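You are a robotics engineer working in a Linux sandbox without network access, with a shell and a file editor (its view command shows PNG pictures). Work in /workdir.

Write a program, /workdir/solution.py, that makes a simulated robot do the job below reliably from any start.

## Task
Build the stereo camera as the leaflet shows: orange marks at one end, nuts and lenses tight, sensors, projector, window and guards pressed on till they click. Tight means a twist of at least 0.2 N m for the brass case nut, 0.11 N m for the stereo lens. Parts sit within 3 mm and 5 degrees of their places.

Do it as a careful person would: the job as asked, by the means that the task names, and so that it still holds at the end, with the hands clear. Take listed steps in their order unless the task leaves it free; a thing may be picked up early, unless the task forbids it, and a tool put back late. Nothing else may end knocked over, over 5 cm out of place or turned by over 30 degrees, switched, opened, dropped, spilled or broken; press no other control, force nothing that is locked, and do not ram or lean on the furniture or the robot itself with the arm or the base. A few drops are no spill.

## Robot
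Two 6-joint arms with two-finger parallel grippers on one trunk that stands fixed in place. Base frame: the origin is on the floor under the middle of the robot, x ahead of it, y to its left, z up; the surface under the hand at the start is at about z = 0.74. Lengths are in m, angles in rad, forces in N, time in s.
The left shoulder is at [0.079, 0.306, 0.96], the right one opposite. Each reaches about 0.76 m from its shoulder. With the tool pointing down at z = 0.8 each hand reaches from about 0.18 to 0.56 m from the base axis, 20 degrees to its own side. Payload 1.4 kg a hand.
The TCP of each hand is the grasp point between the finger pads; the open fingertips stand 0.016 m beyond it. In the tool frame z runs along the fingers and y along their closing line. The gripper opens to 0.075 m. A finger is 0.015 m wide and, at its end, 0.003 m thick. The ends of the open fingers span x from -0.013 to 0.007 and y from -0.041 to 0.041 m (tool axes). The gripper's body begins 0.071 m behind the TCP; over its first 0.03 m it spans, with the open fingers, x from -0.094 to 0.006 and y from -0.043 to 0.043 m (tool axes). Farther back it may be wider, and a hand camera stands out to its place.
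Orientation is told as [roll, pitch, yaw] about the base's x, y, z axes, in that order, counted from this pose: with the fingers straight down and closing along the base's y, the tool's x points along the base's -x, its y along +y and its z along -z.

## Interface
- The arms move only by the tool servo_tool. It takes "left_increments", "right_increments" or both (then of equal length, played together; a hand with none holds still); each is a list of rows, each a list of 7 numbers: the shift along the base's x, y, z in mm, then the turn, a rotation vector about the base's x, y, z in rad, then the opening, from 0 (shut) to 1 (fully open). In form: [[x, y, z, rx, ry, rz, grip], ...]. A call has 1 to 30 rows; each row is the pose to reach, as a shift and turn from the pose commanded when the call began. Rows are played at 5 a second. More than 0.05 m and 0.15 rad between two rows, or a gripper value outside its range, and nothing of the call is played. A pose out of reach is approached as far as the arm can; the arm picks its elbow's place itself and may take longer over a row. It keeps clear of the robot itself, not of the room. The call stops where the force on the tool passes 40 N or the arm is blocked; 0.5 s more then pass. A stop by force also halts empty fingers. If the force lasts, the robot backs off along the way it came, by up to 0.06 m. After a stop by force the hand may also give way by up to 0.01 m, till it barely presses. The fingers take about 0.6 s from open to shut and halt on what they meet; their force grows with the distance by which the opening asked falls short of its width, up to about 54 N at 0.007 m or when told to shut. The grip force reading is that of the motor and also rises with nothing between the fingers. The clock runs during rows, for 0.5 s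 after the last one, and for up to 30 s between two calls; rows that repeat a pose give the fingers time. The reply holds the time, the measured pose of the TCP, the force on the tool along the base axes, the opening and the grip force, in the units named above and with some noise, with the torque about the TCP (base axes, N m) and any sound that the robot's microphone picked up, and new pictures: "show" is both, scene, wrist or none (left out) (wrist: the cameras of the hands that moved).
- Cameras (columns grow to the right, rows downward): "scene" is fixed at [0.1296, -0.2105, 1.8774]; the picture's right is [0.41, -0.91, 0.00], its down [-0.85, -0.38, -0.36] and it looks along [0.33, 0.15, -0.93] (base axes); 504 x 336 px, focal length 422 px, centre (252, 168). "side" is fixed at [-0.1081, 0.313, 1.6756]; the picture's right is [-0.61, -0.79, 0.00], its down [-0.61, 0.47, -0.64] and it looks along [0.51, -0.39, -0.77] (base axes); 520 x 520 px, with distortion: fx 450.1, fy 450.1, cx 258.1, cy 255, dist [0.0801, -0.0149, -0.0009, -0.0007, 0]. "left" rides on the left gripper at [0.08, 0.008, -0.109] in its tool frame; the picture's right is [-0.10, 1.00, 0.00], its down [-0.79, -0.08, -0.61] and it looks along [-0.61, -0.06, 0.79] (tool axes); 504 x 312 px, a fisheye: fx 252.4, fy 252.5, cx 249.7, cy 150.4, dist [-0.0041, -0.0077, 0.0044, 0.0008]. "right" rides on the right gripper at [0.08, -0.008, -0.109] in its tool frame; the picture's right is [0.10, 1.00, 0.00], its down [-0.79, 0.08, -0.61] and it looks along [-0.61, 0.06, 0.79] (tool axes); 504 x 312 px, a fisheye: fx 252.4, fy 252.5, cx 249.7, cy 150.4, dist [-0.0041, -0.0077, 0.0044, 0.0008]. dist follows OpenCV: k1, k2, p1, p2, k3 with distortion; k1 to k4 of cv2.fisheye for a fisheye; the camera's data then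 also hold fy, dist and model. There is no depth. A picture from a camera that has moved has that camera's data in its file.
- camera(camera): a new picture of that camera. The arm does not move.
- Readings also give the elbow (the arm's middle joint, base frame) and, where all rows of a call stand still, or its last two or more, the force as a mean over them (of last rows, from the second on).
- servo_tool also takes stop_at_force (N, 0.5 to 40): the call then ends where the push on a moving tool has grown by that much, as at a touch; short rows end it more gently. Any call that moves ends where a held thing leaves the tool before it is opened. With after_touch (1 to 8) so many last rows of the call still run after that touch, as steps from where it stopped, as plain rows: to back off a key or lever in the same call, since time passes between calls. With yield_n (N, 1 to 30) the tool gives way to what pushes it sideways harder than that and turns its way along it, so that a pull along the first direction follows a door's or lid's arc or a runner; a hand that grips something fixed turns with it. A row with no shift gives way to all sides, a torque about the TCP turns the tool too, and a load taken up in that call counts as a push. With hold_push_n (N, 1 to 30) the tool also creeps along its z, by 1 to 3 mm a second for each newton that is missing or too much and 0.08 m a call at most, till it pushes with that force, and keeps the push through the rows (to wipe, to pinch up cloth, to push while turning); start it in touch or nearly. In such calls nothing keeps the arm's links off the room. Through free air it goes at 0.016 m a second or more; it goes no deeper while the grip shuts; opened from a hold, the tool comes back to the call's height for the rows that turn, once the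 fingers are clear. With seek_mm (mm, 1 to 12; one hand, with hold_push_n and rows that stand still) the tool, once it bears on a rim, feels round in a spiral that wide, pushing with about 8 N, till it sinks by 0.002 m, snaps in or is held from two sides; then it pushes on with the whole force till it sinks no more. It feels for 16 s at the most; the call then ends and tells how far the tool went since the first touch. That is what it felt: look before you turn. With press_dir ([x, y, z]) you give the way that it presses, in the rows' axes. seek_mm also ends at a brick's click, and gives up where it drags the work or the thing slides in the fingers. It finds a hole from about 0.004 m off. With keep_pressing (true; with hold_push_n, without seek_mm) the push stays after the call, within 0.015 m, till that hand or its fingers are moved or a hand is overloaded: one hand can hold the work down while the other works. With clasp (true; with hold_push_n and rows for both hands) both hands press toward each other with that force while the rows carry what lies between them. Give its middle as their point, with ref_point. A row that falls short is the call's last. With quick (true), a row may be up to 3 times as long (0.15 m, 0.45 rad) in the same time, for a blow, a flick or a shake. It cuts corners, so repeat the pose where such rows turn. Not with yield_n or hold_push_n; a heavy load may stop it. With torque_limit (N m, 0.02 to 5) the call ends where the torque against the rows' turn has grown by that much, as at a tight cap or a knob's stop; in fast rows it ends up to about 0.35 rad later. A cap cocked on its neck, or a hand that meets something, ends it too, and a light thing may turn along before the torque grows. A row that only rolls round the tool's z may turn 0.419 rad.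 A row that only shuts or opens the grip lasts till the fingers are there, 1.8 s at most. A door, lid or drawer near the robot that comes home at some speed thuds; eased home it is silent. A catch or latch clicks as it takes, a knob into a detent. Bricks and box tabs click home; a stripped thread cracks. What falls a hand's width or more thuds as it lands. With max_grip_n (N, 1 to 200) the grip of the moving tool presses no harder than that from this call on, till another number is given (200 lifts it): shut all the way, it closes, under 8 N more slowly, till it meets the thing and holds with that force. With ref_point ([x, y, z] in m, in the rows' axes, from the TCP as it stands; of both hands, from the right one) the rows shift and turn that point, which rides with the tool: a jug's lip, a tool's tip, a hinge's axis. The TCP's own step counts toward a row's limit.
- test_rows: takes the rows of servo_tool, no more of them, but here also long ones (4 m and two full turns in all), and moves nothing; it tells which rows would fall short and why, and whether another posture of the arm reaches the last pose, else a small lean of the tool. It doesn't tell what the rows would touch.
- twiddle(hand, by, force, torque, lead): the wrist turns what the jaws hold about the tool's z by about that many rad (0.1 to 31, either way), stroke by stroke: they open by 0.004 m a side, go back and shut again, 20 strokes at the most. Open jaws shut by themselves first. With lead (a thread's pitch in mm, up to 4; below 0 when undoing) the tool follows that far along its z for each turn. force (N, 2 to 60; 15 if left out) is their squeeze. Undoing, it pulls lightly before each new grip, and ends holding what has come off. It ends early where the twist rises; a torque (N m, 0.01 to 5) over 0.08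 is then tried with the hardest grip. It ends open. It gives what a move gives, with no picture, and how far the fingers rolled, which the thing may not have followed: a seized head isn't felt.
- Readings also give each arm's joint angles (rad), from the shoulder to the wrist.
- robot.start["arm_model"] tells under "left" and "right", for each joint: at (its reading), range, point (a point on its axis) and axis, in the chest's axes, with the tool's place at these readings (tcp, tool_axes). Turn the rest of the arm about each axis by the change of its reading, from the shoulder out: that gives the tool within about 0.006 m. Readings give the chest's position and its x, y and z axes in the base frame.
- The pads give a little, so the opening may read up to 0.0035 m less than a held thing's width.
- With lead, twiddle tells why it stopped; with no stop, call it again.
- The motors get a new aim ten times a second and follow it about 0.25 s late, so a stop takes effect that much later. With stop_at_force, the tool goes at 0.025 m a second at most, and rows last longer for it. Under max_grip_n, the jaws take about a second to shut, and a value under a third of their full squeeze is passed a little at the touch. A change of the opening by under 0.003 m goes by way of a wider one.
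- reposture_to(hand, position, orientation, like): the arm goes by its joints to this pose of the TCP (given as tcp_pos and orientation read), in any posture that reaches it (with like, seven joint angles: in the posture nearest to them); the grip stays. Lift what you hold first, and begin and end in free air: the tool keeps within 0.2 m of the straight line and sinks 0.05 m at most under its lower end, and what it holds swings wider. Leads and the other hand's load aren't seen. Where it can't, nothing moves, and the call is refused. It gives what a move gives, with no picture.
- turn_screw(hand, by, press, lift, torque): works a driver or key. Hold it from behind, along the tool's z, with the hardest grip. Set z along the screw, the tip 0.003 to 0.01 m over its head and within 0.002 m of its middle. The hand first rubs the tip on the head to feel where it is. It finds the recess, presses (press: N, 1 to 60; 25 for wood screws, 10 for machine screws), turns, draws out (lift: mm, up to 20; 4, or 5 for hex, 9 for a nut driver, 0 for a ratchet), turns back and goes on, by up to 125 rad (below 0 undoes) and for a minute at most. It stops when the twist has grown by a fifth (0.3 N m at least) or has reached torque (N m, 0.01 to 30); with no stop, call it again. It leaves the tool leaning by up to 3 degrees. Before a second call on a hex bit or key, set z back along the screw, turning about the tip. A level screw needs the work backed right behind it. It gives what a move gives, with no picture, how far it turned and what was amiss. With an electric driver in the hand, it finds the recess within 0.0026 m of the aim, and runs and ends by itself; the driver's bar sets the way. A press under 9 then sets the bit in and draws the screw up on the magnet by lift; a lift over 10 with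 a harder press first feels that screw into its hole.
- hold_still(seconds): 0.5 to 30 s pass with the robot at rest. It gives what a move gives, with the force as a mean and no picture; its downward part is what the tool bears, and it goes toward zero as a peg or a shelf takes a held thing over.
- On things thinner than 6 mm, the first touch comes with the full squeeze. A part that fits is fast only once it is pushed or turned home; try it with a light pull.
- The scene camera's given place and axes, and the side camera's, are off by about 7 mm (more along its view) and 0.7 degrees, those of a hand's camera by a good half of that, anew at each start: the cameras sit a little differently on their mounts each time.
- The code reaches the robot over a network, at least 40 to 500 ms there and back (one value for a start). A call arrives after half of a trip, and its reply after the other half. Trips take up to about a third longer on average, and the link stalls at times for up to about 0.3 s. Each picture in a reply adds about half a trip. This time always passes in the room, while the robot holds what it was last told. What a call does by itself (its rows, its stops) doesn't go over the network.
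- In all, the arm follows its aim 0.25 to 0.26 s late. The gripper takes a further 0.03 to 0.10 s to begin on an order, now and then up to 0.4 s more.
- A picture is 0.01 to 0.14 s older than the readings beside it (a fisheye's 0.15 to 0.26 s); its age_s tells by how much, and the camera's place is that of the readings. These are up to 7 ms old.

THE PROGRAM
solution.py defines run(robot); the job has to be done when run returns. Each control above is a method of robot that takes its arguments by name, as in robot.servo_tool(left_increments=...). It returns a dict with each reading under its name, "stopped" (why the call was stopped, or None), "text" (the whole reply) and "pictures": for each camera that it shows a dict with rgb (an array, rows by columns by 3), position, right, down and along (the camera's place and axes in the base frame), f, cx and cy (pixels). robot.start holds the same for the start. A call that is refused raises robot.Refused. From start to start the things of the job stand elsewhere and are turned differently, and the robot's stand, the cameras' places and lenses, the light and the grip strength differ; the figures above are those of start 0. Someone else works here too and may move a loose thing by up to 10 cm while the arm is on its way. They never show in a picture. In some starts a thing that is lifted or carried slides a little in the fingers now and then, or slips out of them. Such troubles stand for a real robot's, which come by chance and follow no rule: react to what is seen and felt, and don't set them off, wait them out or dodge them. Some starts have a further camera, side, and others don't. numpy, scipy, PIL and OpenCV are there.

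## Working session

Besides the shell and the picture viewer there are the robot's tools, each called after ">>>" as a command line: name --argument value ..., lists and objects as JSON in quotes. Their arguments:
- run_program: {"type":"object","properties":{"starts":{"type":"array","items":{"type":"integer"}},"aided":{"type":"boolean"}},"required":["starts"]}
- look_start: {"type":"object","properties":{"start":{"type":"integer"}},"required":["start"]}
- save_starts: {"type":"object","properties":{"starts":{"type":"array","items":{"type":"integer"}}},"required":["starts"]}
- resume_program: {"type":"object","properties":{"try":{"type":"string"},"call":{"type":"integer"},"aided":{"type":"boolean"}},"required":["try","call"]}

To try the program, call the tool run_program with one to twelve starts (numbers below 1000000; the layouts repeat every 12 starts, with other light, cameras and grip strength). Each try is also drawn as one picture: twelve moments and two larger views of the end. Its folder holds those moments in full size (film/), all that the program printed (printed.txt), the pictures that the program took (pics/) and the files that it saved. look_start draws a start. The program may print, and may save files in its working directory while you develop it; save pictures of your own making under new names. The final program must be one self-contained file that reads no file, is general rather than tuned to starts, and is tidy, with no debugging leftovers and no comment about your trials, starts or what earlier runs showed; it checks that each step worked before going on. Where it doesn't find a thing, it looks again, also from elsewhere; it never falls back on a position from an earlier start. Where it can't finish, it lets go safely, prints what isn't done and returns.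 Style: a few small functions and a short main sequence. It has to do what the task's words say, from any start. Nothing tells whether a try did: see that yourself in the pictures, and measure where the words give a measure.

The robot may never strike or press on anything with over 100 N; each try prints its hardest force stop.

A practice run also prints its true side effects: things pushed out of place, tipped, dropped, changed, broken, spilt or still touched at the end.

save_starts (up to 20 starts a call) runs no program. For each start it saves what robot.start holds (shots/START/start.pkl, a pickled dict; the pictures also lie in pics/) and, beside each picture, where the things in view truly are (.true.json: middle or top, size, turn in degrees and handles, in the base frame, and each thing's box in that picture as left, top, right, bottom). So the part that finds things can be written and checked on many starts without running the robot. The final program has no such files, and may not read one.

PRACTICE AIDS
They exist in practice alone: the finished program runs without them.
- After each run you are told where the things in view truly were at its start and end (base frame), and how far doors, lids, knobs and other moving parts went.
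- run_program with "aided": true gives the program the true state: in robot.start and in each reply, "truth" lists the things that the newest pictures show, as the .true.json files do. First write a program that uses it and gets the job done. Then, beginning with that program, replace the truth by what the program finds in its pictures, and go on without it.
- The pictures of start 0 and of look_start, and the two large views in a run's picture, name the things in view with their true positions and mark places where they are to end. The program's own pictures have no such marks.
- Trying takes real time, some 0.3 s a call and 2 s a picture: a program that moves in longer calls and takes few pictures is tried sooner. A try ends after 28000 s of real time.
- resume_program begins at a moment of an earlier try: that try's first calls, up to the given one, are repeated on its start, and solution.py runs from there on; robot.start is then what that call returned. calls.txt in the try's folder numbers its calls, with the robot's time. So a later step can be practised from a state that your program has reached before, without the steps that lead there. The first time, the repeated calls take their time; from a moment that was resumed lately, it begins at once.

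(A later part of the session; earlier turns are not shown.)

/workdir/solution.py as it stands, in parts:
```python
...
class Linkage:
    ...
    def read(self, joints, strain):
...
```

>>> run_program --starts '[66,69,103]' --aided true

```text
start 66: the program ran to its end; ended at 1928 s after 687 calls; force stops 0; side effects: none; picture: runs/035_start66/film.png
truly, at the start (base frame, m): main circuit board middle [0.609, 0.273, 0.749], turned -91.0 degrees; white spacer middle [0.433, 0.07, 0.75], turned -177.0 degrees; white spacer middle [0.461, 0.233, 0.75], turned 150.0 degrees; camera shell middle [0.57, -0.307, 0.759], turned 89.0 degrees; image sensor middle [0.457, 0.184, 0.748], turned -108.0 degrees; image sensor middle [0.476, 0.388, 0.748], turned -155.0 degrees; pattern projector middle [0.51, 0.457, 0.75], turned 84.0 degrees; projector window middle [0.373, -0.139, 0.748], turned -110.0 degrees; brass case nut middle [0.468, 0.121, 0.747], turned 92.0 degrees; stereo lens middle [0.394, -0.383, 0.76], turned 174.0 degrees; lens guard middle [0.423, -0.288, 0.764], turned -117.0 degrees; brass case nut middle [0.326, 0.282, 0.747], turned -26.0 degrees; stereo lens middle [0.339, -0.366, 0.76], turned 137.0 degrees; lens guard middle [0.467, -0.39, 0.764], turned -82.0 degrees; camera back plate middle [0.525, -0.02, 0.773], turned -90.0 degrees
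truly, at the end (base frame, m): main circuit board middle [0.524, -0.02, 0.766], turned -90.0 degrees; white spacer middle [0.524, 0.096, 0.769], turned -167.0 degrees; white spacer middle [0.524, -0.136, 0.769], turned 126.0 degrees; camera shell middle [0.524, -0.021, 0.773], turned -90.0 degrees; image sensor middle [0.524, 0.042, 0.767], turned -90.0 degrees; image sensor middle [0.524, -0.082, 0.767], turned -178.0 degrees; pattern projector middle [0.524, -0.02, 0.768], turned 0.0 degrees; projector window middle [0.524, -0.021, 0.788], turned -101.0 degrees; brass case nut middle [0.524, 0.096, 0.791], turned 59.0 degrees; stereo lens middle [0.525, 0.041, 0.807], turned -129.0 degrees; lens guard middle [0.524, -0.083, 0.808], turned -92.0 degrees; brass case nut middle [0.524, -0.136, 0.791], turned -85.0 degrees; stereo lens middle [0.524, -0.083, 0.807], turned 174.0 degrees; lens guard middle [0.525, 0.041, 0.808], turned -24.0 degrees
found@109s all boa:l+h sen:l+c[78,91,87] sen:l+c[r91,r73,r95] pro:l---+c[r88,r93,r91] spa:l+h[89,65,91] spa:l+h[r85,r92,r60] she:r-+h nut:l+h[93,95,93] T38.0 T0.2 nut:r-+h[97,93,79] T38.1 T0.1 len:r+h[l65,l76,l91] T18.9 T0.0 len:r+h[82,74,93] T18.8 T0.0 win:r+c[89,0,90] gua:r++c[l95,l85,l92] gua:r++c[93,94,89] | 1928s, wall 2421, cpu 114

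start 69: the program ran to its end; ended at 1779 s after 716 calls; force stops 0; side effects: none; picture: runs/035_start69/film.png
truly, at the start (base frame, m): main circuit board middle [0.529, 0.176, 0.749], turned -92.0 degrees; white spacer middle [0.718, 0.231, 0.75], turned 1.0 degrees; camera shell middle [0.596, -0.375, 0.759], turned -104.0 degrees; image sensor middle [0.32, -0.021, 0.748], turned -87.0 degrees; image sensor middle [0.389, 0.2, 0.748], turned 63.0 degrees; pattern projector middle [0.35, 0.296, 0.75], turned 40.0 degrees; projector window middle [0.364, -0.283, 0.748], turned -118.0 degrees; brass case nut middle [0.301, 0.223, 0.747], turned 110.0 degrees; stereo lens middle [0.409, -0.335, 0.76], turned -11.0 degrees; lens guard middle [0.472, -0.297, 0.764], turned 127.0 degrees; brass case nut middle [0.34, 0.138, 0.747], turned -137.0 degrees; stereo lens middle [0.288, -0.543, 0.76], turned 29.0 degrees; lens guard middle [0.358, -0.472, 0.764], turned -84.0 degrees; camera back plate middle [0.475, -0.12, 0.773], turned -90.0 degrees
truly, at the end (base frame, m): main circuit board middle [0.475, -0.12, 0.766], turned -90.0 degrees; white spacer middle [0.474, -0.237, 0.769], turned -37.0 degrees; camera shell middle [0.475, -0.121, 0.773], turned -90.0 degrees; image sensor middle [0.475, -0.058, 0.767], turned 179.0 degrees; image sensor middle [0.475, -0.182, 0.767], turned 1.0 degrees; pattern projector middle [0.475, -0.12, 0.768], turned 0.0 degrees; projector window middle [0.475, -0.121, 0.788], turned -102.0 degrees; brass case nut middle [0.474, -0.237, 0.791], turned 31.0 degrees; stereo lens middle [0.475, -0.059, 0.807], turned 28.0 degrees; lens guard middle [0.475, -0.183, 0.808], turned -156.0 degrees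; brass case nut middle [0.475, -0.005, 0.791], turned -178.0 degrees; stereo lens middle [0.475, -0.183, 0.807], turned 89.0 degrees; lens guard middle [0.475, -0.059, 0.808], turned -23.0 degrees; camera back plate middle [0.475, -0.121, 0.773], turned -90.0 degrees
found@147s all boa:l+h sen:r+c[97,82,90] sen:r-+c[84,85,87] pro:l--+c[r81,r91,r94] spa:r+h[83,80,0] spa:l+h[r89,r95,r0] she:r > she:r+h nut:l+h[r97,r98,r97] T38.0 T0.2 nut:r-+h[96,95,80] T38.0 T0.1 len:r+h[91,85,97] T18.9 T0.1 len:r+h[92,89,98] T18.9 T0.0 win:r+c[82,96,94] gua:r++c[97,94,88] gua:r++c[98,93,89] | 1779s, wall 2307, cpu 127

start 103: the program ran to its end; ended at 1989 s after 804 calls; force stops 0; side effects: none; picture: runs/035_start103/film.png
truly, at the start (base frame, m): main circuit board middle [0.691, 0.04, 0.749], turned -104.0 degrees; white spacer middle [0.385, 0.367, 0.75], turned -57.0 degrees; white spacer middle [0.425, 0.143, 0.75], turned 144.0 degrees; camera shell middle [0.712, -0.324, 0.759], turned -82.0 degrees; image sensor middle [0.544, 0.205, 0.748], turned -127.0 degrees; image sensor middle [0.554, 0.34, 0.748], turned -131.0 degrees; pattern projector middle [0.504, 0.286, 0.75], turned 74.0 degrees; projector window middle [0.379, -0.06, 0.748], turned -11.0 degrees; brass case nut middle [0.413, 0.308, 0.747], turned -98.0 degrees; stereo lens middle [0.491, -0.204, 0.76], turned -171.0 degrees; lens guard middle [0.593, -0.261, 0.764], turned 129.0 degrees; brass case nut middle [0.535, 0.482, 0.747], turned 10.0 degrees; stereo lens middle [0.418, -0.227, 0.76], turned -24.0 degrees; lens guard middle [0.473, -0.321, 0.764], turned -97.0 degrees
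truly, at the end (base frame, m): main circuit board middle [0.574, 0.03, 0.766], turned -90.0 degrees; white spacer middle [0.574, -0.086, 0.769], turned -113.0 degrees; white spacer middle [0.575, 0.146, 0.769], turned 157.0 degrees; camera shell middle [0.575, 0.03, 0.773], turned -90.0 degrees; image sensor middle [0.574, -0.032, 0.767], turned -90.0 degrees; image sensor middle [0.575, 0.092, 0.767], turned -178.0 degrees; pattern projector middle [0.574, 0.03, 0.768], turned 2.0 degrees; projector window middle [0.575, 0.03, 0.788], turned 13.0 degrees; brass case nut middle [0.575, 0.146, 0.791], turned -145.0 degrees; stereo lens middle [0.575, -0.032, 0.807], turned -155.0 degrees; lens guard middle [0.575, 0.092, 0.808], turned 165.0 degrees; brass case nut middle [0.574, -0.086, 0.791], turned -70.0 degrees; stereo lens middle [0.575, 0.092, 0.807], turned 13.0 degrees; lens guard middle [0.575, -0.032, 0.808], turned -68.0 degrees
found@137s all boa:l+h sen:l+c[95,90,96] sen:l+c[r100,r95,r94] pro:l----+c[83,95,84] spa:l+h[88,59,97] spa:l+h[r86,r84,r79] she:r > she:r+h nut:l+h[94,94,89] T38.0 T0.1 nut:l+h[r93,r96,r98] T38.1 T0.1 len:l+h[68,86,73] T19.0 T0.0 len:r+h[86,82,87] T19.0 T0.1 win:l+c[79,83,73] gua:r++c[l91,l88,l85] gua:r++c[94,97,92] | 1989s, wall 2563, cpu 136
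```

```bash
cd /workdir; cat dev/src/[a-y]_*.py > solution.py; rm -rf dev/src_v11; cp -r dev/src dev/src_v11; md5sum solution.py; grep -n "development\|open(\|truth\|pickle" solution.py; python -c "import ast;ast.parse(open('solution.py').read())"
```

```text
9334aa3e3136a817651573c36dfa7cee  solution.py
```

>>> run_program --starts '[2400,2401,2402,2403,2404,2405,2406,2407,2408,2409,2410,2411]'

```text
start 2400: the program ran to its end; ended at 1621 s after 633 calls; force stops 0; side effects: none; picture: runs/036_start2400/film.png
truly, at the start (base frame, m): main circuit board middle [0.634, 0.242, 0.749], turned -1.0 degrees; white spacer middle [0.34, -0.154, 0.75], turned 134.0 degrees; white spacer middle [0.417, 0.153, 0.75], turned -113.0 degrees; camera shell middle [0.618, -0.437, 0.759], turned 75.0 degrees; image sensor middle [0.411, 0.037, 0.748], turned 41.0 degrees; image sensor middle [0.554, 0.083, 0.748], turned -38.0 degrees; pattern projector middle [0.341, 0.195, 0.75], turned 105.0 degrees; projector window middle [0.402, -0.128, 0.748], turned 25.0 degrees; brass case nut middle [0.341, 0.033, 0.747], turned 69.0 degrees; stereo lens middle [0.367, -0.316, 0.76], turned -112.0 degrees; lens guard middle [0.475, -0.303, 0.764], turned 128.0 degrees; brass case nut middle [0.463, 0.311, 0.747], turned -45.0 degrees; stereo lens middle [0.341, -0.409, 0.76], turned -41.0 degrees; lens guard middle [0.461, -0.445, 0.764], turned 92.0 degrees; camera back plate middle [0.475, -0.12, 0.773], turned -90.0 degrees
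truly, at the end (base frame, m): main circuit board middle [0.475, -0.12, 0.766], turned -90.0 degrees; white spacer middle [0.475, -0.236, 0.769], turned 112.0 degrees; white spacer middle [0.475, -0.004, 0.769], turned -133.0 degrees; camera shell middle [0.475, -0.12, 0.773], turned -90.0 degrees; image sensor middle [0.474, -0.182, 0.767], turned 1.0 degrees; image sensor middle [0.475, -0.058, 0.767], turned 1.0 degrees; pattern projector middle [0.475, -0.12, 0.768], turned 90.0 degrees; projector window middle [0.475, -0.12, 0.788], turned 30.0 degrees; brass case nut middle [0.476, -0.004, 0.791], turned 48.0 degrees; stereo lens middle [0.475, -0.058, 0.807], turned -70.0 degrees; lens guard middle [0.475, -0.058, 0.808], turned 151.0 degrees; brass case nut middle [0.474, -0.236, 0.791], turned -126.0 degrees; stereo lens middle [0.474, -0.182, 0.807], turned -1.0 degrees; lens guard middle [0.474, -0.182, 0.808], turned 123.0 degrees; camera back plate middle [0.475, -0.12, 0.773], turned -90.0 degrees

start 2401: the program ran to its end; ended at 1680 s after 652 calls; force stops 0; side effects: none; picture: runs/036_start2401/film.png
truly, at the start (base frame, m): main circuit board middle [0.639, 0.336, 0.749], turned -90.0 degrees; white spacer middle [0.412, 0.359, 0.75], turned -33.0 degrees; white spacer middle [0.566, 0.374, 0.75], turned 35.0 degrees; camera shell middle [0.665, -0.266, 0.759], turned 174.0 degrees; image sensor middle [0.403, 0.229, 0.748], turned -143.0 degrees; image sensor middle [0.409, 0.42, 0.748], turned -122.0 degrees; pattern projector middle [0.515, 0.467, 0.75], turned -67.0 degrees; projector window middle [0.377, -0.128, 0.748], turned -16.0 degrees; brass case nut middle [0.458, 0.337, 0.747], turned -83.0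 degrees; stereo lens middle [0.389, -0.204, 0.76], turned 120.0 degrees; lens guard middle [0.513, -0.18, 0.764], turned 81.0 degrees; brass case nut middle [0.342, 0.459, 0.747], turned -96.0 degrees; stereo lens middle [0.352, -0.378, 0.76], turned 114.0 degrees; lens guard middle [0.465, -0.35, 0.764], turned -87.0 degrees; camera back plate middle [0.525, 0.08, 0.773], turned -90.0 degrees
truly, at the end (base frame, m): main circuit board middle [0.524, 0.08, 0.766], turned -90.0 degrees; white spacer middle [0.524, -0.036, 0.769], turned -88.0 degrees; white spacer middle [0.525, 0.196, 0.769], turned 22.0 degrees; camera shell middle [0.524, 0.08, 0.773], turned -90.0 degrees; image sensor middle [0.524, 0.142, 0.767], turned -91.0 degrees; image sensor middle [0.524, 0.018, 0.767], turned 179.0 degrees; pattern projector middle [0.524, 0.08, 0.768], turned 179.0 degrees; projector window middle [0.524, 0.08, 0.788], turned 8.0 degrees; brass case nut middle [0.524, 0.196, 0.791], turned -130.0 degrees; stereo lens middle [0.524, 0.142, 0.807], turned 160.0 degrees; lens guard middle [0.524, 0.142, 0.808], turned 108.0 degrees; brass case nut middle [0.524, -0.036, 0.791], turned 163.0 degrees; stereo lens middle [0.524, 0.018, 0.807], turned 167.0 degrees; lens guard middle [0.524, 0.018, 0.808], turned -44.0 degrees

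start 2402: the program ran to its end; ended at 1577 s after 575 calls; force stops 0; side effects: none; picture: runs/036_start2402/film.png
truly, at the start (base frame, m): main circuit board middle [0.53, 0.014, 0.749], turned -88.0 degrees; white spacer middle [0.492, -0.148, 0.75], turned 49.0 degrees; white spacer middle [0.323, -0.032, 0.75], turned 9.0 degrees; camera shell middle [0.515, -0.408, 0.759], turned 63.0 degrees; image sensor middle [0.299, 0.037, 0.748], turned -78.0 degrees; image sensor middle [0.366, 0.13, 0.748], turned -13.0 degrees; pattern projector middle [0.37, 0.278, 0.75], turned 86.0 degrees; projector window middle [0.356, -0.359, 0.748], turned -89.0 degrees; brass case nut middle [0.217, 0.027, 0.747], turned 3.0 degrees; stereo lens middle [0.264, -0.452, 0.76], turned 134.0 degrees; lens guard middle [0.369, -0.433, 0.764], turned -58.0 degrees; brass case nut middle [0.219, 0.089, 0.747], turned 2.0 degrees; stereo lens middle [0.292, -0.548, 0.76], turned 68.0 degrees; lens guard middle [0.359, -0.539, 0.764], turned 82.0 degrees; camera back plate middle [0.425, -0.12, 0.773], turned -90.0 degrees
truly, at the end (base frame, m): main circuit board middle [0.424, -0.12, 0.766], turned -90.0 degrees; white spacer middle [0.424, -0.005, 0.769], turned 87.0 degrees; white spacer middle [0.425, -0.236, 0.769], turned -35.0 degrees; camera shell middle [0.424, -0.12, 0.773], turned -90.0 degrees; image sensor middle [0.424, -0.058, 0.767], turned 177.0 degrees; image sensor middle [0.424, -0.182, 0.767], turned -88.0 degrees; pattern projector middle [0.424, -0.12, 0.768], turned -1.0 degrees; projector window middle [0.424, -0.12, 0.788], turned -45.0 degrees; brass case nut middle [0.424, -0.005, 0.791], turned 26.0 degrees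; stereo lens middle [0.424, -0.058, 0.807], turned -126.0 degrees; lens guard middle [0.424, -0.058, 0.808], turned 4.0 degrees; brass case nut middle [0.424, -0.237, 0.791], turned -103.0 degrees; stereo lens middle [0.424, -0.182, 0.807], turned 120.0 degrees; lens guard middle [0.424, -0.182, 0.808], turned 142.0 degrees; camera back plate middle [0.424, -0.121, 0.773], turned -90.0 degrees

start 2403: the program ran to its end; ended at 1632 s after 637 calls; force stops 0; side effects: none; picture: runs/036_start2403/film.png
truly, at the start (base frame, m): main circuit board middle [0.574, 0.387, 0.749], turned 156.0 degrees; white spacer middle [0.532, 0.075, 0.75], turned 84.0 degrees; white spacer middle [0.416, -0.107, 0.75], turned 35.0 degrees; camera shell middle [0.647, -0.18, 0.759], turned 92.0 degrees; image sensor middle [0.393, 0.136, 0.748], turned 74.0 degrees; image sensor middle [0.306, 0.177, 0.748], turned 127.0 degrees; pattern projector middle [0.358, 0.288, 0.75], turned 127.0 degrees; projector window middle [0.29, -0.189, 0.748], turned -59.0 degrees; brass case nut middle [0.265, 0.233, 0.747], turned 116.0 degrees; stereo lens middle [0.413, -0.208, 0.76], turned -176.0 degrees; lens guard middle [0.473, -0.314, 0.764], turned -140.0 degrees; brass case nut middle [0.407, 0.343, 0.747], turned -173.0 degrees; stereo lens middle [0.401, -0.509, 0.76], turned -95.0 degrees; lens guard middle [0.31, -0.409, 0.764], turned 45.0 degrees; camera back plate middle [0.475, -0.02, 0.773], turned -90.0 degrees
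truly, at the end (base frame, m): main circuit board middle [0.475, -0.02, 0.766], turned -90.0 degrees; white spacer middle [0.476, -0.137, 0.769], turned 28.0 degrees; white spacer middle [0.475, 0.095, 0.769], turned 12.0 degrees; camera shell middle [0.475, -0.02, 0.773], turned -90.0 degrees; image sensor middle [0.475, 0.042, 0.767], turned 90.0 degrees; image sensor middle [0.475, -0.082, 0.767], turned 90.0 degrees; pattern projector middle [0.475, -0.02, 0.768], turned 92.0 degrees; projector window middle [0.475, -0.02, 0.788], turned -32.0 degrees; brass case nut middle [0.475, -0.137, 0.791], turned 38.0 degrees; stereo lens middle [0.475, -0.082, 0.807], turned -159.0 degrees; lens guard middle [0.475, 0.042, 0.808], turned -89.0 degrees; brass case nut middle [0.475, 0.095, 0.791], turned 114.0 degrees; stereo lens middle [0.475, 0.042, 0.807], turned -18.0 degrees; lens guard middle [0.475, -0.082, 0.808], turned 113.0 degrees

start 2404: the program ran to its end; ended at 1667 s after 660 calls; force stops 0; side effects: none; picture: runs/036_start2404/film.png
truly, at the start (base frame, m): main circuit board middle [0.695, 0.331, 0.749], turned 85.0 degrees; white spacer middle [0.368, 0.073, 0.75], turned -157.0 degrees; white spacer middle [0.536, 0.309, 0.75], turned 9.0 degrees; camera shell middle [0.462, -0.411, 0.759], turned -7.0 degrees; image sensor middle [0.447, 0.316, 0.748], turned 16.0 degrees; image sensor middle [0.485, 0.369, 0.748], turned -175.0 degrees; pattern projector middle [0.416, 0.45, 0.75], turned 175.0 degrees; projector window middle [0.379, -0.065, 0.748], turned 27.0 degrees; brass case nut middle [0.384, 0.279, 0.747], turned -17.0 degrees; stereo lens middle [0.351, -0.184, 0.76], turned 136.0 degrees; lens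 guard middle [0.547, -0.16, 0.764], turned -29.0 degrees; brass case nut middle [0.333, 0.297, 0.747], turned -94.0 degrees; stereo lens middle [0.328, -0.249, 0.76], turned -134.0 degrees; lens guard middle [0.454, -0.161, 0.764], turned 148.0 degrees; camera back plate middle [0.525, 0.03, 0.773], turned -90.0 degrees
truly, at the end (base frame, m): main circuit board middle [0.525, 0.03, 0.766], turned -90.0 degrees; white spacer middle [0.525, -0.086, 0.769], turned 163.0 degrees; white spacer middle [0.526, 0.146, 0.769], turned -17.0 degrees; camera shell middle [0.524, 0.03, 0.773], turned -90.0 degrees; image sensor middle [0.525, 0.092, 0.767], turned -3.0 degrees; image sensor middle [0.525, -0.032, 0.767], turned 179.0 degrees; pattern projector middle [0.525, 0.03, 0.768], turned 90.0 degrees; projector window middle [0.524, 0.03, 0.788], turned 43.0 degrees; brass case nut middle [0.524, -0.086, 0.791], turned -80.0 degrees; stereo lens middle [0.525, 0.092, 0.807], turned 179.0 degrees; lens guard middle [0.524, -0.032, 0.808], turned -22.0 degrees; brass case nut middle [0.525, 0.146, 0.791], turned -138.0 degrees; stereo lens middle [0.524, -0.032, 0.807], turned -140.0 degrees; lens guard middle [0.525, 0.092, 0.808], turned 178.0 degrees

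start 2405: the program ran to its end; ended at 2192 s after 724 calls; force stops 0; side effects: none; picture: runs/036_start2405/film.png
truly, at the start (base frame, m): main circuit board middle [0.652, 0.217, 0.749], turned 97.0 degrees; white spacer middle [0.461, -0.006, 0.75], turned 87.0 degrees; white spacer middle [0.452, -0.047, 0.75], turned -50.0 degrees; camera shell middle [0.631, -0.223, 0.759], turned 105.0 degrees; image sensor middle [0.418, 0.327, 0.748], turned 128.0 degrees; image sensor middle [0.379, 0.217, 0.748], turned 165.0 degrees; pattern projector middle [0.548, 0.415, 0.75], turned -28.0 degrees; projector window middle [0.37, -0.152, 0.748], turned -153.0 degrees; brass case nut middle [0.456, 0.224, 0.747], turned -141.0 degrees; stereo lens middle [0.401, -0.229, 0.76], turned -113.0 degrees; lens guard middle [0.468, -0.229, 0.764], turned -98.0 degrees; brass case nut middle [0.406, 0.374, 0.747], turned -180.0 degrees; stereo lens middle [0.359, -0.284, 0.76], turned -62.0 degrees; lens guard middle [0.457, -0.315, 0.764], turned -106.0 degrees; camera back plate middle [0.525, 0.03, 0.773], turned -90.0 degrees
truly, at the end (base frame, m): main circuit board middle [0.524, 0.03, 0.766], turned -90.0 degrees; camera shell middle [0.524, 0.029, 0.773], turned -90.0 degrees; image sensor middle [0.524, -0.032, 0.767], turned 91.0 degrees; image sensor middle [0.524, 0.092, 0.767], turned 177.0 degrees; pattern projector middle [0.524, 0.03, 0.768], turned -88.0 degrees; projector window middle [0.524, 0.029, 0.788], turned -132.0 degrees; brass case nut middle [0.524, 0.146, 0.791], turned -173.0 degrees; stereo lens middle [0.524, 0.091, 0.807], turned -91.0 degrees; lens guard middle [0.524, -0.033, 0.808], turned -69.0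 degrees; brass case nut middle [0.524, -0.086, 0.791], turned 45.0 degrees; stereo lens middle [0.524, -0.033, 0.807], turned -32.0 degrees; lens guard middle [0.524, 0.091, 0.808], turned -62.0 degrees

start 2406: the program ran to its end; ended at 1495 s after 662 calls; force stops 0; side effects: none; picture: runs/036_start2406/film.png
truly, at the start (base frame, m): main circuit board middle [0.609, 0.273, 0.749], turned -91.0 degrees; white spacer middle [0.433, 0.07, 0.75], turned -177.0 degrees; white spacer middle [0.461, 0.233, 0.75], turned 150.0 degrees; camera shell middle [0.57, -0.307, 0.759], turned 89.0 degrees; image sensor middle [0.457, 0.184, 0.748], turned -108.0 degrees; image sensor middle [0.476, 0.388, 0.748], turned -155.0 degrees; pattern projector middle [0.51, 0.457, 0.75], turned 84.0 degrees; projector window middle [0.373, -0.139, 0.748], turned -110.0 degrees; brass case nut middle [0.468, 0.121, 0.747], turned 92.0 degrees; stereo lens middle [0.394, -0.383, 0.76], turned 174.0 degrees; lens guard middle [0.423, -0.288, 0.764], turned -117.0 degrees; brass case nut middle [0.326, 0.282, 0.747], turned -26.0 degrees; stereo lens middle [0.339, -0.366, 0.76], turned 137.0 degrees; lens guard middle [0.467, -0.39, 0.764], turned -82.0 degrees; camera back plate middle [0.525, -0.02, 0.773], turned -90.0 degrees
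truly, at the end (base frame, m): main circuit board middle [0.524, -0.02, 0.766], turned -90.0 degrees; white spacer middle [0.524, 0.096, 0.769], turned -174.0 degrees; white spacer middle [0.524, -0.136, 0.769], turned 125.0 degrees; camera shell middle [0.524, -0.021, 0.773], turned -90.0 degrees; image sensor middle [0.524, 0.042, 0.767], turned -91.0 degrees; image sensor middle [0.524, -0.082, 0.767], turned 178.0 degrees; pattern projector middle [0.524, -0.02, 0.768], turned 0.0 degrees; projector window middle [0.524, -0.021, 0.788], turned -109.0 degrees; brass case nut middle [0.524, 0.096, 0.791], turned 51.0 degrees; stereo lens middle [0.524, 0.041, 0.807], turned -128.0 degrees; lens guard middle [0.524, 0.041, 0.808], turned -78.0 degrees; brass case nut middle [0.525, -0.136, 0.791], turned -98.0 degrees; stereo lens middle [0.524, -0.083, 0.807], turned -171.0 degrees; lens guard middle [0.524, -0.083, 0.808], turned -54.0 degrees

start 2407: the program ran to its end; ended at 1583 s after 695 calls; force stops 0; side effects: none; picture: runs/036_start2407/film.png
truly, at the start (base frame, m): main circuit board middle [0.691, 0.04, 0.749], turned -104.0 degrees; white spacer middle [0.385, 0.367, 0.75], turned -57.0 degrees; white spacer middle [0.425, 0.143, 0.75], turned 144.0 degrees; camera shell middle [0.712, -0.324, 0.759], turned -82.0 degrees; image sensor middle [0.544, 0.205, 0.748], turned -127.0 degrees; image sensor middle [0.554, 0.34, 0.748], turned -131.0 degrees; pattern projector middle [0.504, 0.286, 0.75], turned 74.0 degrees; projector window middle [0.379, -0.06, 0.748], turned -11.0 degrees; brass case nut middle [0.413, 0.308, 0.747], turned -98.0 degrees; stereo lens middle [0.491, -0.204, 0.76], turned -171.0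 degrees; lens guard middle [0.593, -0.261, 0.764], turned 129.0 degrees; brass case nut middle [0.535, 0.482, 0.747], turned 10.0 degrees; stereo lens middle [0.418, -0.227, 0.76], turned -24.0 degrees; lens guard middle [0.473, -0.321, 0.764], turned -97.0 degrees
truly, at the end (base frame, m): main circuit board middle [0.574, 0.03, 0.766], turned -90.0 degrees; white spacer middle [0.574, -0.086, 0.769], turned -113.0 degrees; white spacer middle [0.574, 0.145, 0.769], turned 144.0 degrees; camera shell middle [0.574, 0.029, 0.773], turned -90.0 degrees; image sensor middle [0.574, -0.032, 0.767], turned -89.0 degrees; image sensor middle [0.574, 0.092, 0.767], turned -180.0 degrees; pattern projector middle [0.574, 0.03, 0.768], turned -1.0 degrees; projector window middle [0.574, 0.029, 0.788], turned 4.0 degrees; brass case nut middle [0.574, 0.145, 0.791], turned -139.0 degrees; stereo lens middle [0.575, -0.033, 0.807], turned -150.0 degrees; lens guard middle [0.574, 0.091, 0.808], turned 161.0 degrees; brass case nut middle [0.574, -0.087, 0.791], turned -71.0 degrees; stereo lens middle [0.574, 0.091, 0.807], turned 13.0 degrees; lens guard middle [0.575, -0.033, 0.808], turned -69.0 degrees

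start 2408: the program ran to its end; ended at 1675 s after 702 calls; force stops 0; side effects: none; picture: runs/036_start2408/film.png
truly, at the start (base frame, m): main circuit board middle [0.575, 0.051, 0.749], turned 83.0 degrees; white spacer middle [0.638, -0.064, 0.75], turned 101.0 degrees; white spacer middle [0.356, -0.027, 0.75], turned 99.0 degrees; camera shell middle [0.53, -0.454, 0.759], turned 180.0 degrees; image sensor middle [0.466, 0.099, 0.748], turned 138.0 degrees; image sensor middle [0.353, 0.122, 0.748], turned 55.0 degrees; pattern projector middle [0.554, 0.348, 0.75], turned -131.0 degrees; projector window middle [0.382, -0.194, 0.748], turned -17.0 degrees; brass case nut middle [0.413, 0.093, 0.747], turned 78.0 degrees; stereo lens middle [0.357, -0.372, 0.76], turned -158.0 degrees; lens guard middle [0.618, -0.382, 0.764], turned 6.0 degrees; brass case nut middle [0.377, 0.306, 0.747], turned -87.0 degrees; stereo lens middle [0.327, -0.498, 0.76], turned 43.0 degrees; lens guard middle [0.479, -0.529, 0.764], turned -124.0 degrees; camera back plate middle [0.475, -0.12, 0.773], turned -90.0 degrees
truly, at the end (base frame, m): main circuit board middle [0.475, -0.12, 0.766], turned -90.0 degrees; white spacer middle [0.474, -0.236, 0.769], turned 69.0 degrees; white spacer middle [0.476, -0.004, 0.769], turned 94.0 degrees; camera shell middle [0.474, -0.12, 0.773], turned -90.0 degrees; image sensor middle [0.475, -0.182, 0.767], turned 88.0 degrees; image sensor middle [0.475, -0.058, 0.767], turned 2.0 degrees; pattern projector middle [0.475, -0.12, 0.768], turned -178.0 degrees; projector window middle [0.474, -0.12, 0.788], turned -17.0 degrees; brass case nut middle [0.475, -0.004, 0.791], turned 46.0 degrees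; stereo lens middle [0.474, -0.058, 0.807], turned -100.0 degrees; lens guard middle [0.474, -0.182, 0.808], turned 37.0 degrees; brass case nut middle [0.474, -0.236, 0.791], turned -178.0 degrees; stereo lens middle [0.474, -0.182, 0.807], turned 90.0 degrees; lens guard middle [0.474, -0.058, 0.808], turned -63.0 degrees; camera back plate middle [0.475, -0.12, 0.773], turned -90.0 degrees

start 2409: the program ran to its end; ended at 2047 s after 739 calls; force stops 0; side effects: none; picture: runs/036_start2409/film.png
truly, at the start (base frame, m): main circuit board middle [0.529, 0.176, 0.749], turned -92.0 degrees; white spacer middle [0.551, -0.16, 0.75], turned 139.0 degrees; white spacer middle [0.718, 0.231, 0.75], turned 1.0 degrees; camera shell middle [0.596, -0.375, 0.759], turned -104.0 degrees; image sensor middle [0.32, -0.021, 0.748], turned -87.0 degrees; image sensor middle [0.389, 0.2, 0.748], turned 63.0 degrees; pattern projector middle [0.35, 0.296, 0.75], turned 40.0 degrees; projector window middle [0.364, -0.283, 0.748], turned -118.0 degrees; brass case nut middle [0.301, 0.223, 0.747], turned 110.0 degrees; stereo lens middle [0.409, -0.335, 0.76], turned -11.0 degrees; lens guard middle [0.472, -0.297, 0.764], turned 127.0 degrees; brass case nut middle [0.34, 0.138, 0.747], turned -137.0 degrees; stereo lens middle [0.288, -0.543, 0.76], turned 29.0 degrees; lens guard middle [0.358, -0.472, 0.764], turned -84.0 degrees; camera back plate middle [0.475, -0.12, 0.773], turned -90.0 degrees
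truly, at the end (base frame, m): main circuit board middle [0.475, -0.12, 0.766], turned -90.0 degrees; white spacer middle [0.475, -0.004, 0.769], turned 162.0 degrees; white spacer middle [0.475, -0.235, 0.769], turned -39.0 degrees; camera shell middle [0.475, -0.119, 0.773], turned -90.0 degrees; image sensor middle [0.475, -0.058, 0.767], turned -93.0 degrees; image sensor middle [0.474, -0.182, 0.767], turned -1.0 degrees; pattern projector middle [0.475, -0.12, 0.768], turned 2.0 degrees; projector window middle [0.475, -0.119, 0.788], turned -95.0 degrees; brass case nut middle [0.475, -0.236, 0.791], turned 30.0 degrees; stereo lens middle [0.475, -0.057, 0.807], turned 27.0 degrees; lens guard middle [0.475, -0.181, 0.808], turned -156.0 degrees; brass case nut middle [0.475, -0.004, 0.791], turned -175.0 degrees; stereo lens middle [0.475, -0.181, 0.807], turned 86.0 degrees; lens guard middle [0.475, -0.057, 0.808], turned -20.0 degrees; camera back plate middle [0.475, -0.12, 0.773], turned -90.0 degrees

start 2410: the program ran to its end; ended at 1510 s after 624 calls; force stops 0; side effects: none; picture: runs/036_start2410/film.png
truly, at the start (base frame, m): main circuit board middle [0.642, 0.101, 0.749], turned 87.0 degrees; white spacer middle [0.35, -0.154, 0.75], turned -154.0 degrees; white spacer middle [0.365, 0.101, 0.75], turned -142.0 degrees; camera shell middle [0.582, -0.367, 0.759], turned -97.0 degrees; image sensor middle [0.457, 0.141, 0.748], turned 155.0 degrees; image sensor middle [0.415, 0.305, 0.748], turned -74.0 degrees; pattern projector middle [0.551, 0.436, 0.75], turned 101.0 degrees; projector window middle [0.361, -0.354, 0.748], turned -80.0 degrees; brass case nut middle [0.273, 0.159, 0.747], turned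 -142.0 degrees; stereo lens middle [0.336, -0.28, 0.76], turned -7.0 degrees; lens guard middle [0.437, -0.257, 0.764], turned -135.0 degrees; brass case nut middle [0.348, 0.39, 0.747], turned -30.0 degrees; stereo lens middle [0.271, -0.456, 0.76], turned 121.0 degrees; lens guard middle [0.392, -0.44, 0.764], turned 73.0 degrees; camera back plate middle [0.475, -0.07, 0.773], turned -90.0 degrees
truly, at the end (base frame, m): main circuit board middle [0.474, -0.07, 0.766], turned -90.0 degrees; white spacer middle [0.475, -0.187, 0.769], turned -167.0 degrees; camera shell middle [0.474, -0.07, 0.773], turned -90.0 degrees; image sensor middle [0.474, -0.008, 0.767], turned -178.0 degrees; image sensor middle [0.474, -0.132, 0.767], turned 179.0 degrees; pattern projector middle [0.474, -0.07, 0.768], turned -1.0 degrees; projector window middle [0.474, -0.07, 0.788], turned -39.0 degrees; brass case nut middle [0.474, -0.187, 0.791], turned 142.0 degrees; stereo lens middle [0.474, -0.008, 0.807], turned 35.0 degrees; lens guard middle [0.474, -0.132, 0.808], turned -169.0 degrees; brass case nut middle [0.475, 0.045, 0.791], turned -112.0 degrees; stereo lens middle [0.474, -0.132, 0.807], turned -147.0 degrees; lens guard middle [0.474, -0.008, 0.808], turned 136.0 degrees; camera back plate middle [0.475, -0.071, 0.773], turned -90.0 degrees

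start 2411: the program ran to its end; ended at 1708 s after 674 calls; force stops 0; side effects: none; picture: runs/036_start2411/film.png
truly, at the start (base frame, m): main circuit board middle [0.702, 0.372, 0.749], turned -148.0 degrees; white spacer middle [0.595, 0.042, 0.75], turned -149.0 degrees; white spacer middle [0.47, 0.086, 0.75], turned 19.0 degrees; camera shell middle [0.696, -0.298, 0.759], turned 93.0 degrees; image sensor middle [0.43, 0.114, 0.748], turned -83.0 degrees; image sensor middle [0.538, 0.28, 0.748], turned 52.0 degrees; pattern projector middle [0.466, 0.363, 0.75], turned 19.0 degrees; projector window middle [0.452, -0.225, 0.748], turned -65.0 degrees; brass case nut middle [0.364, 0.195, 0.747], turned 55.0 degrees; stereo lens middle [0.384, -0.288, 0.76], turned -70.0 degrees; lens guard middle [0.59, -0.144, 0.764], turned 7.0 degrees; brass case nut middle [0.357, 0.398, 0.747], turned 44.0 degrees; stereo lens middle [0.452, -0.284, 0.76], turned 30.0 degrees; lens guard middle [0.535, -0.35, 0.764], turned 41.0 degrees; camera back plate middle [0.525, 0.03, 0.773], turned -90.0 degrees
truly, at the end (base frame, m): main circuit board middle [0.524, 0.03, 0.766], turned -90.0 degrees; white spacer middle [0.524, -0.087, 0.769], turned -148.0 degrees; white spacer middle [0.524, 0.146, 0.769], turned -5.0 degrees; camera shell middle [0.524, 0.029, 0.773], turned -90.0 degrees; image sensor middle [0.524, 0.092, 0.767], turned -92.0 degrees; image sensor middle [0.524, -0.032, 0.767], turned 90.0 degrees; pattern projector middle [0.524, 0.03, 0.768], turned 0.0 degrees; projector window middle [0.524, 0.029, 0.788], turned -46.0 degrees; brass case nut middle [0.524, 0.145, 0.791], turned 25.0 degrees; stereo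 lens middle [0.524, -0.033, 0.807], turned -35.0 degrees; lens guard middle [0.524, 0.091, 0.808], turned 31.0 degrees; brass case nut middle [0.524, -0.087, 0.791], turned -55.0 degrees; stereo lens middle [0.524, 0.091, 0.807], turned 75.0 degrees; lens guard middle [0.524, -0.033, 0.808], turned 81.0 degrees
```

```bash
cd /workdir; for d in runs/036_*; do echo -n "${d: -4}:$(wc -c < $d/printed.txt) "; done; echo; cat > /tmp/sheet2.py <<'E'
import sys,glob,cv2,numpy as np
r,a,b,n=sys.argv[1],int(sys.argv[2]),int(sys.argv[3]),int(sys.argv[4])
fs=[f for f in sorted(glob.glob(f'/workdir/runs/{r}/pics/*.png')) if a<=int(f.split('/')[-1][:3])<=b and ('left' in f or 'right' in f)]
fs=[fs[i] for i in np.linspace(0,len(fs)-1,min(n,len(fs))).round().astype(int)]
ims=[]
for f in fs:
    im=cv2.resize(cv2.imread(f),(252,156),interpolation=cv2.INTER_AREA); cv2.putText(im,f.split('/')[-1][:5],(3,14),0,.45,(0,255,255),1); ims.append(im)
while len(ims)%7: ims.append(np.zeros_like(ims[0]))
cv2.imwrite(sys.argv[5],np.vstack([np.hstack(ims[i:i+7]) for i in range(0,len(ims),7)]))
E
python /tmp/sheet2.py 036_start2405 1 999 70 view/a.png; python - <<'E'
import numpy as np,glob
for d in sorted(glob.glob('/workdir/runs/036_*')):
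    t=np.array([float(l.split()[1]) for l in open(d+'/calls.txt') if l[0].isdigit()]); print(d[-4:],len(t),'median dt',np.median(np.diff(t)).round(2),'p10',np.percentile(np.diff(t),10).round(2))
E
```

```text
2400:0 2401:0 2402:0 2403:0 2404:0 2405:0 2406:0 2407:0 2408:0 2409:0 2410:0 2411:0 
2400 633 median dt 1.9 p10 1.2
2401 652 median dt 1.7 p10 1.1
2402 575 median dt 1.9 p10 1.2
2403 637 median dt 1.8 p10 1.2
2404 660 median dt 1.8 p10 1.18
2405 724 median dt 2.1 p10 1.3
2406 662 median dt 1.6 p10 1.0
2407 695 median dt 1.4 p10 0.9
2408 702 median dt 1.7 p10 1.1
2409 739 median dt 1.8 p10 1.0
2410 624 median dt 1.6 p10 1.0
2411 674 median dt 1.7 p10 1.1
```

View /workdir/view/a.png

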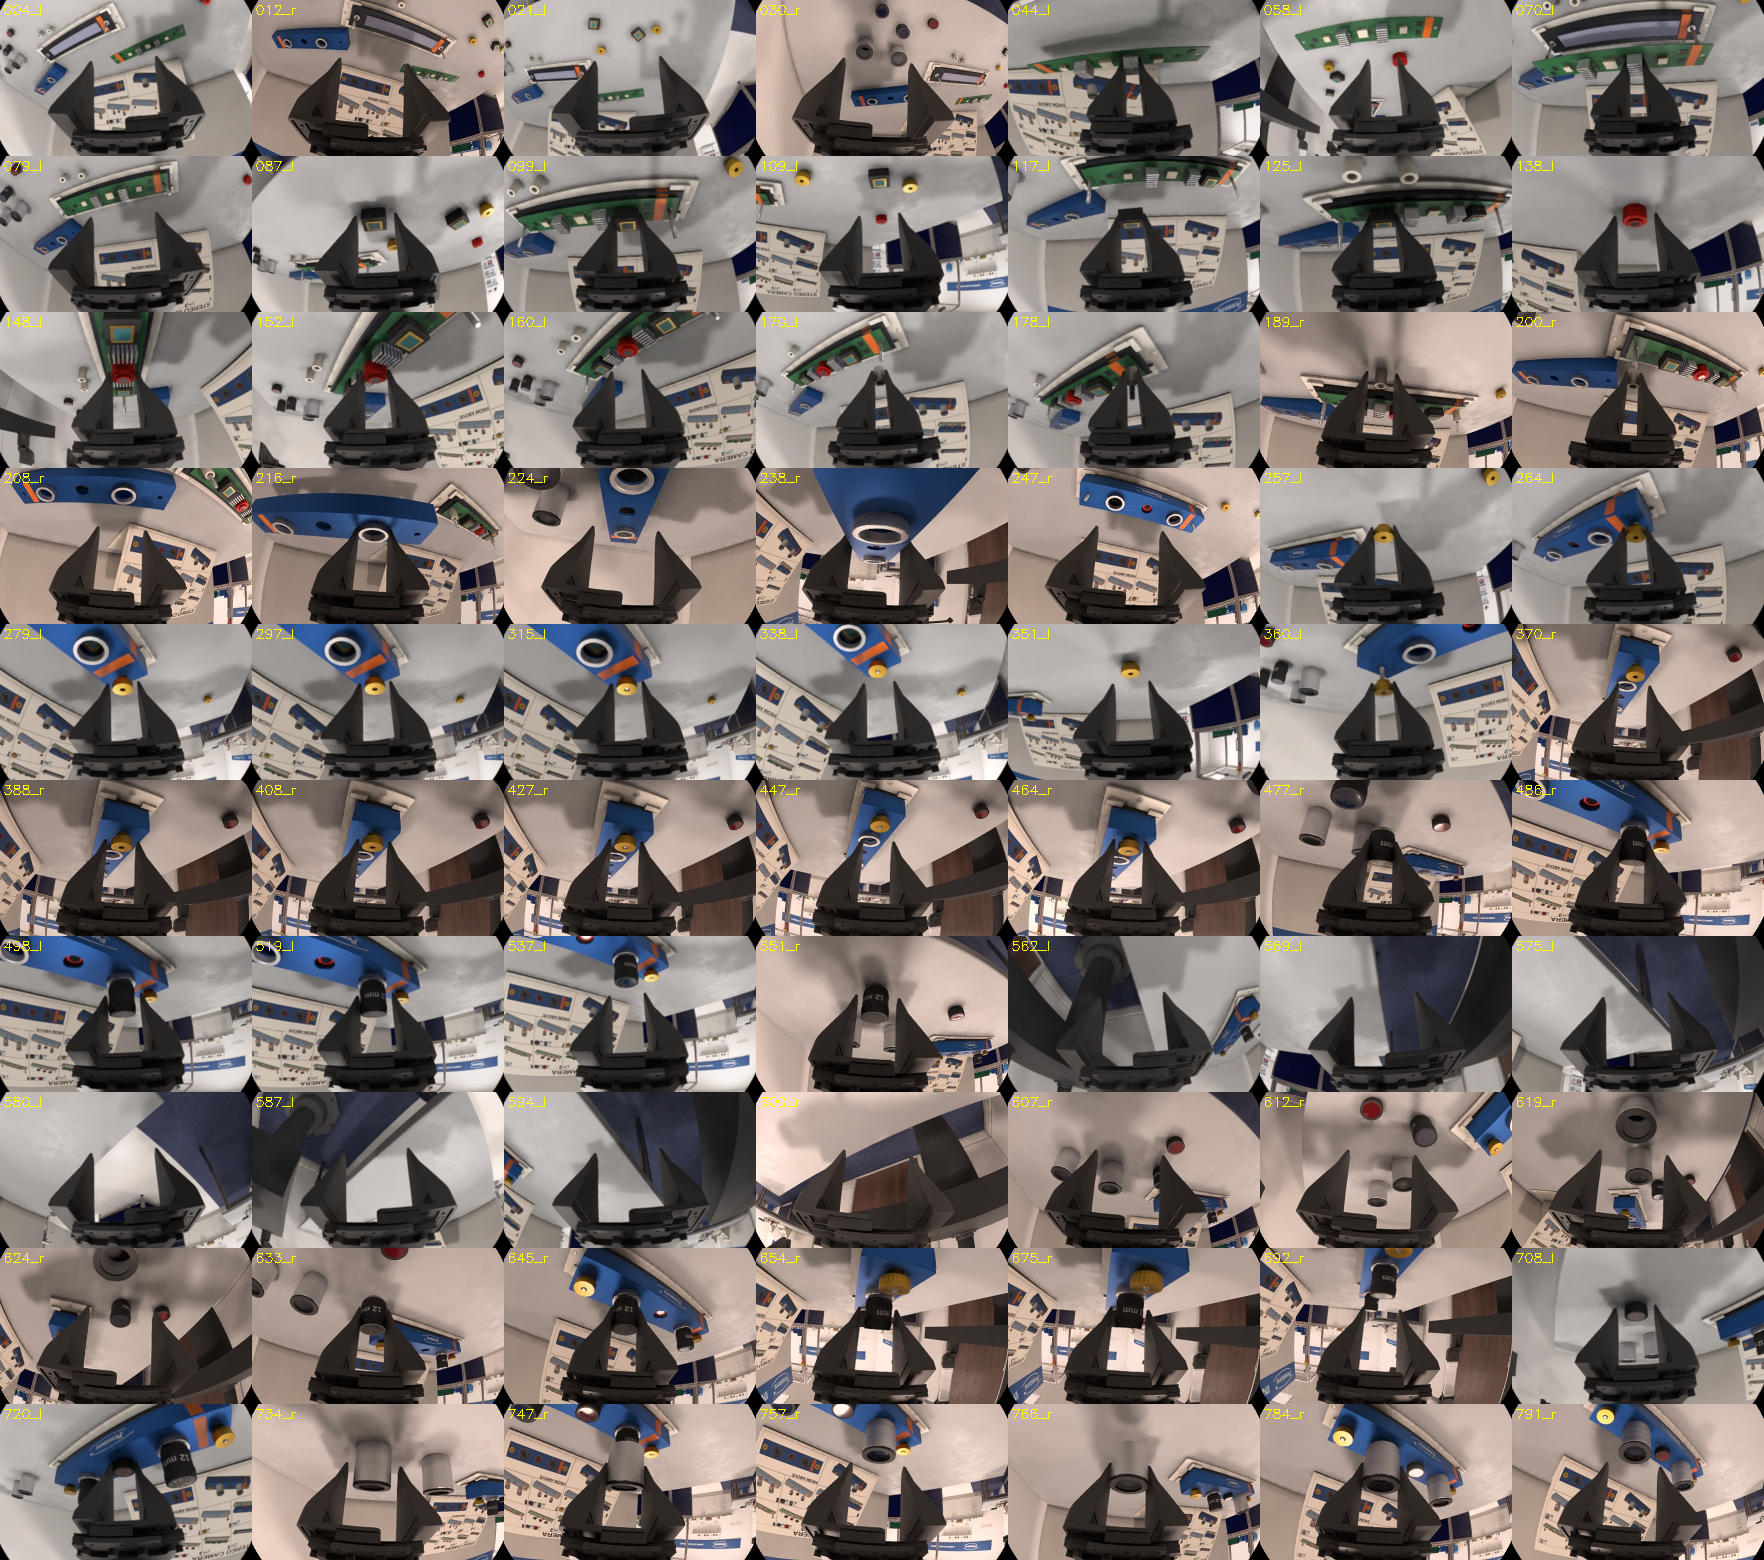

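```bash
cd /workdir; python /tmp/sheet2.py 036_start2405 544 566 14 /tmp/a1.png; python /tmp/sheet2.py 036_start2410 160 235 14 /tmp/a2.png; python /tmp/sheet2.py 036_start2409 1 340 42 /tmp/a3.png; python -c "
import cv2,numpy as np
cv2.imwrite('view/a.png',np.vstack([np.vstack([cv2.imread(f'/tmp/a{i}.png'),np.full((8,1764,3),255,np.uint8)]) for i in (1,2,3)]))"; ls runs/036_start2409/film | tr '\n' ' '
```

```text
00_0s.png 01_57s.png 02_110s.png 03_188s.png 04_300s.png 05_479s.png 06_733s.png 07_912s.png 08_1135s.png 09_1407s.png 10_1740s.png 11_2047s.png 
```

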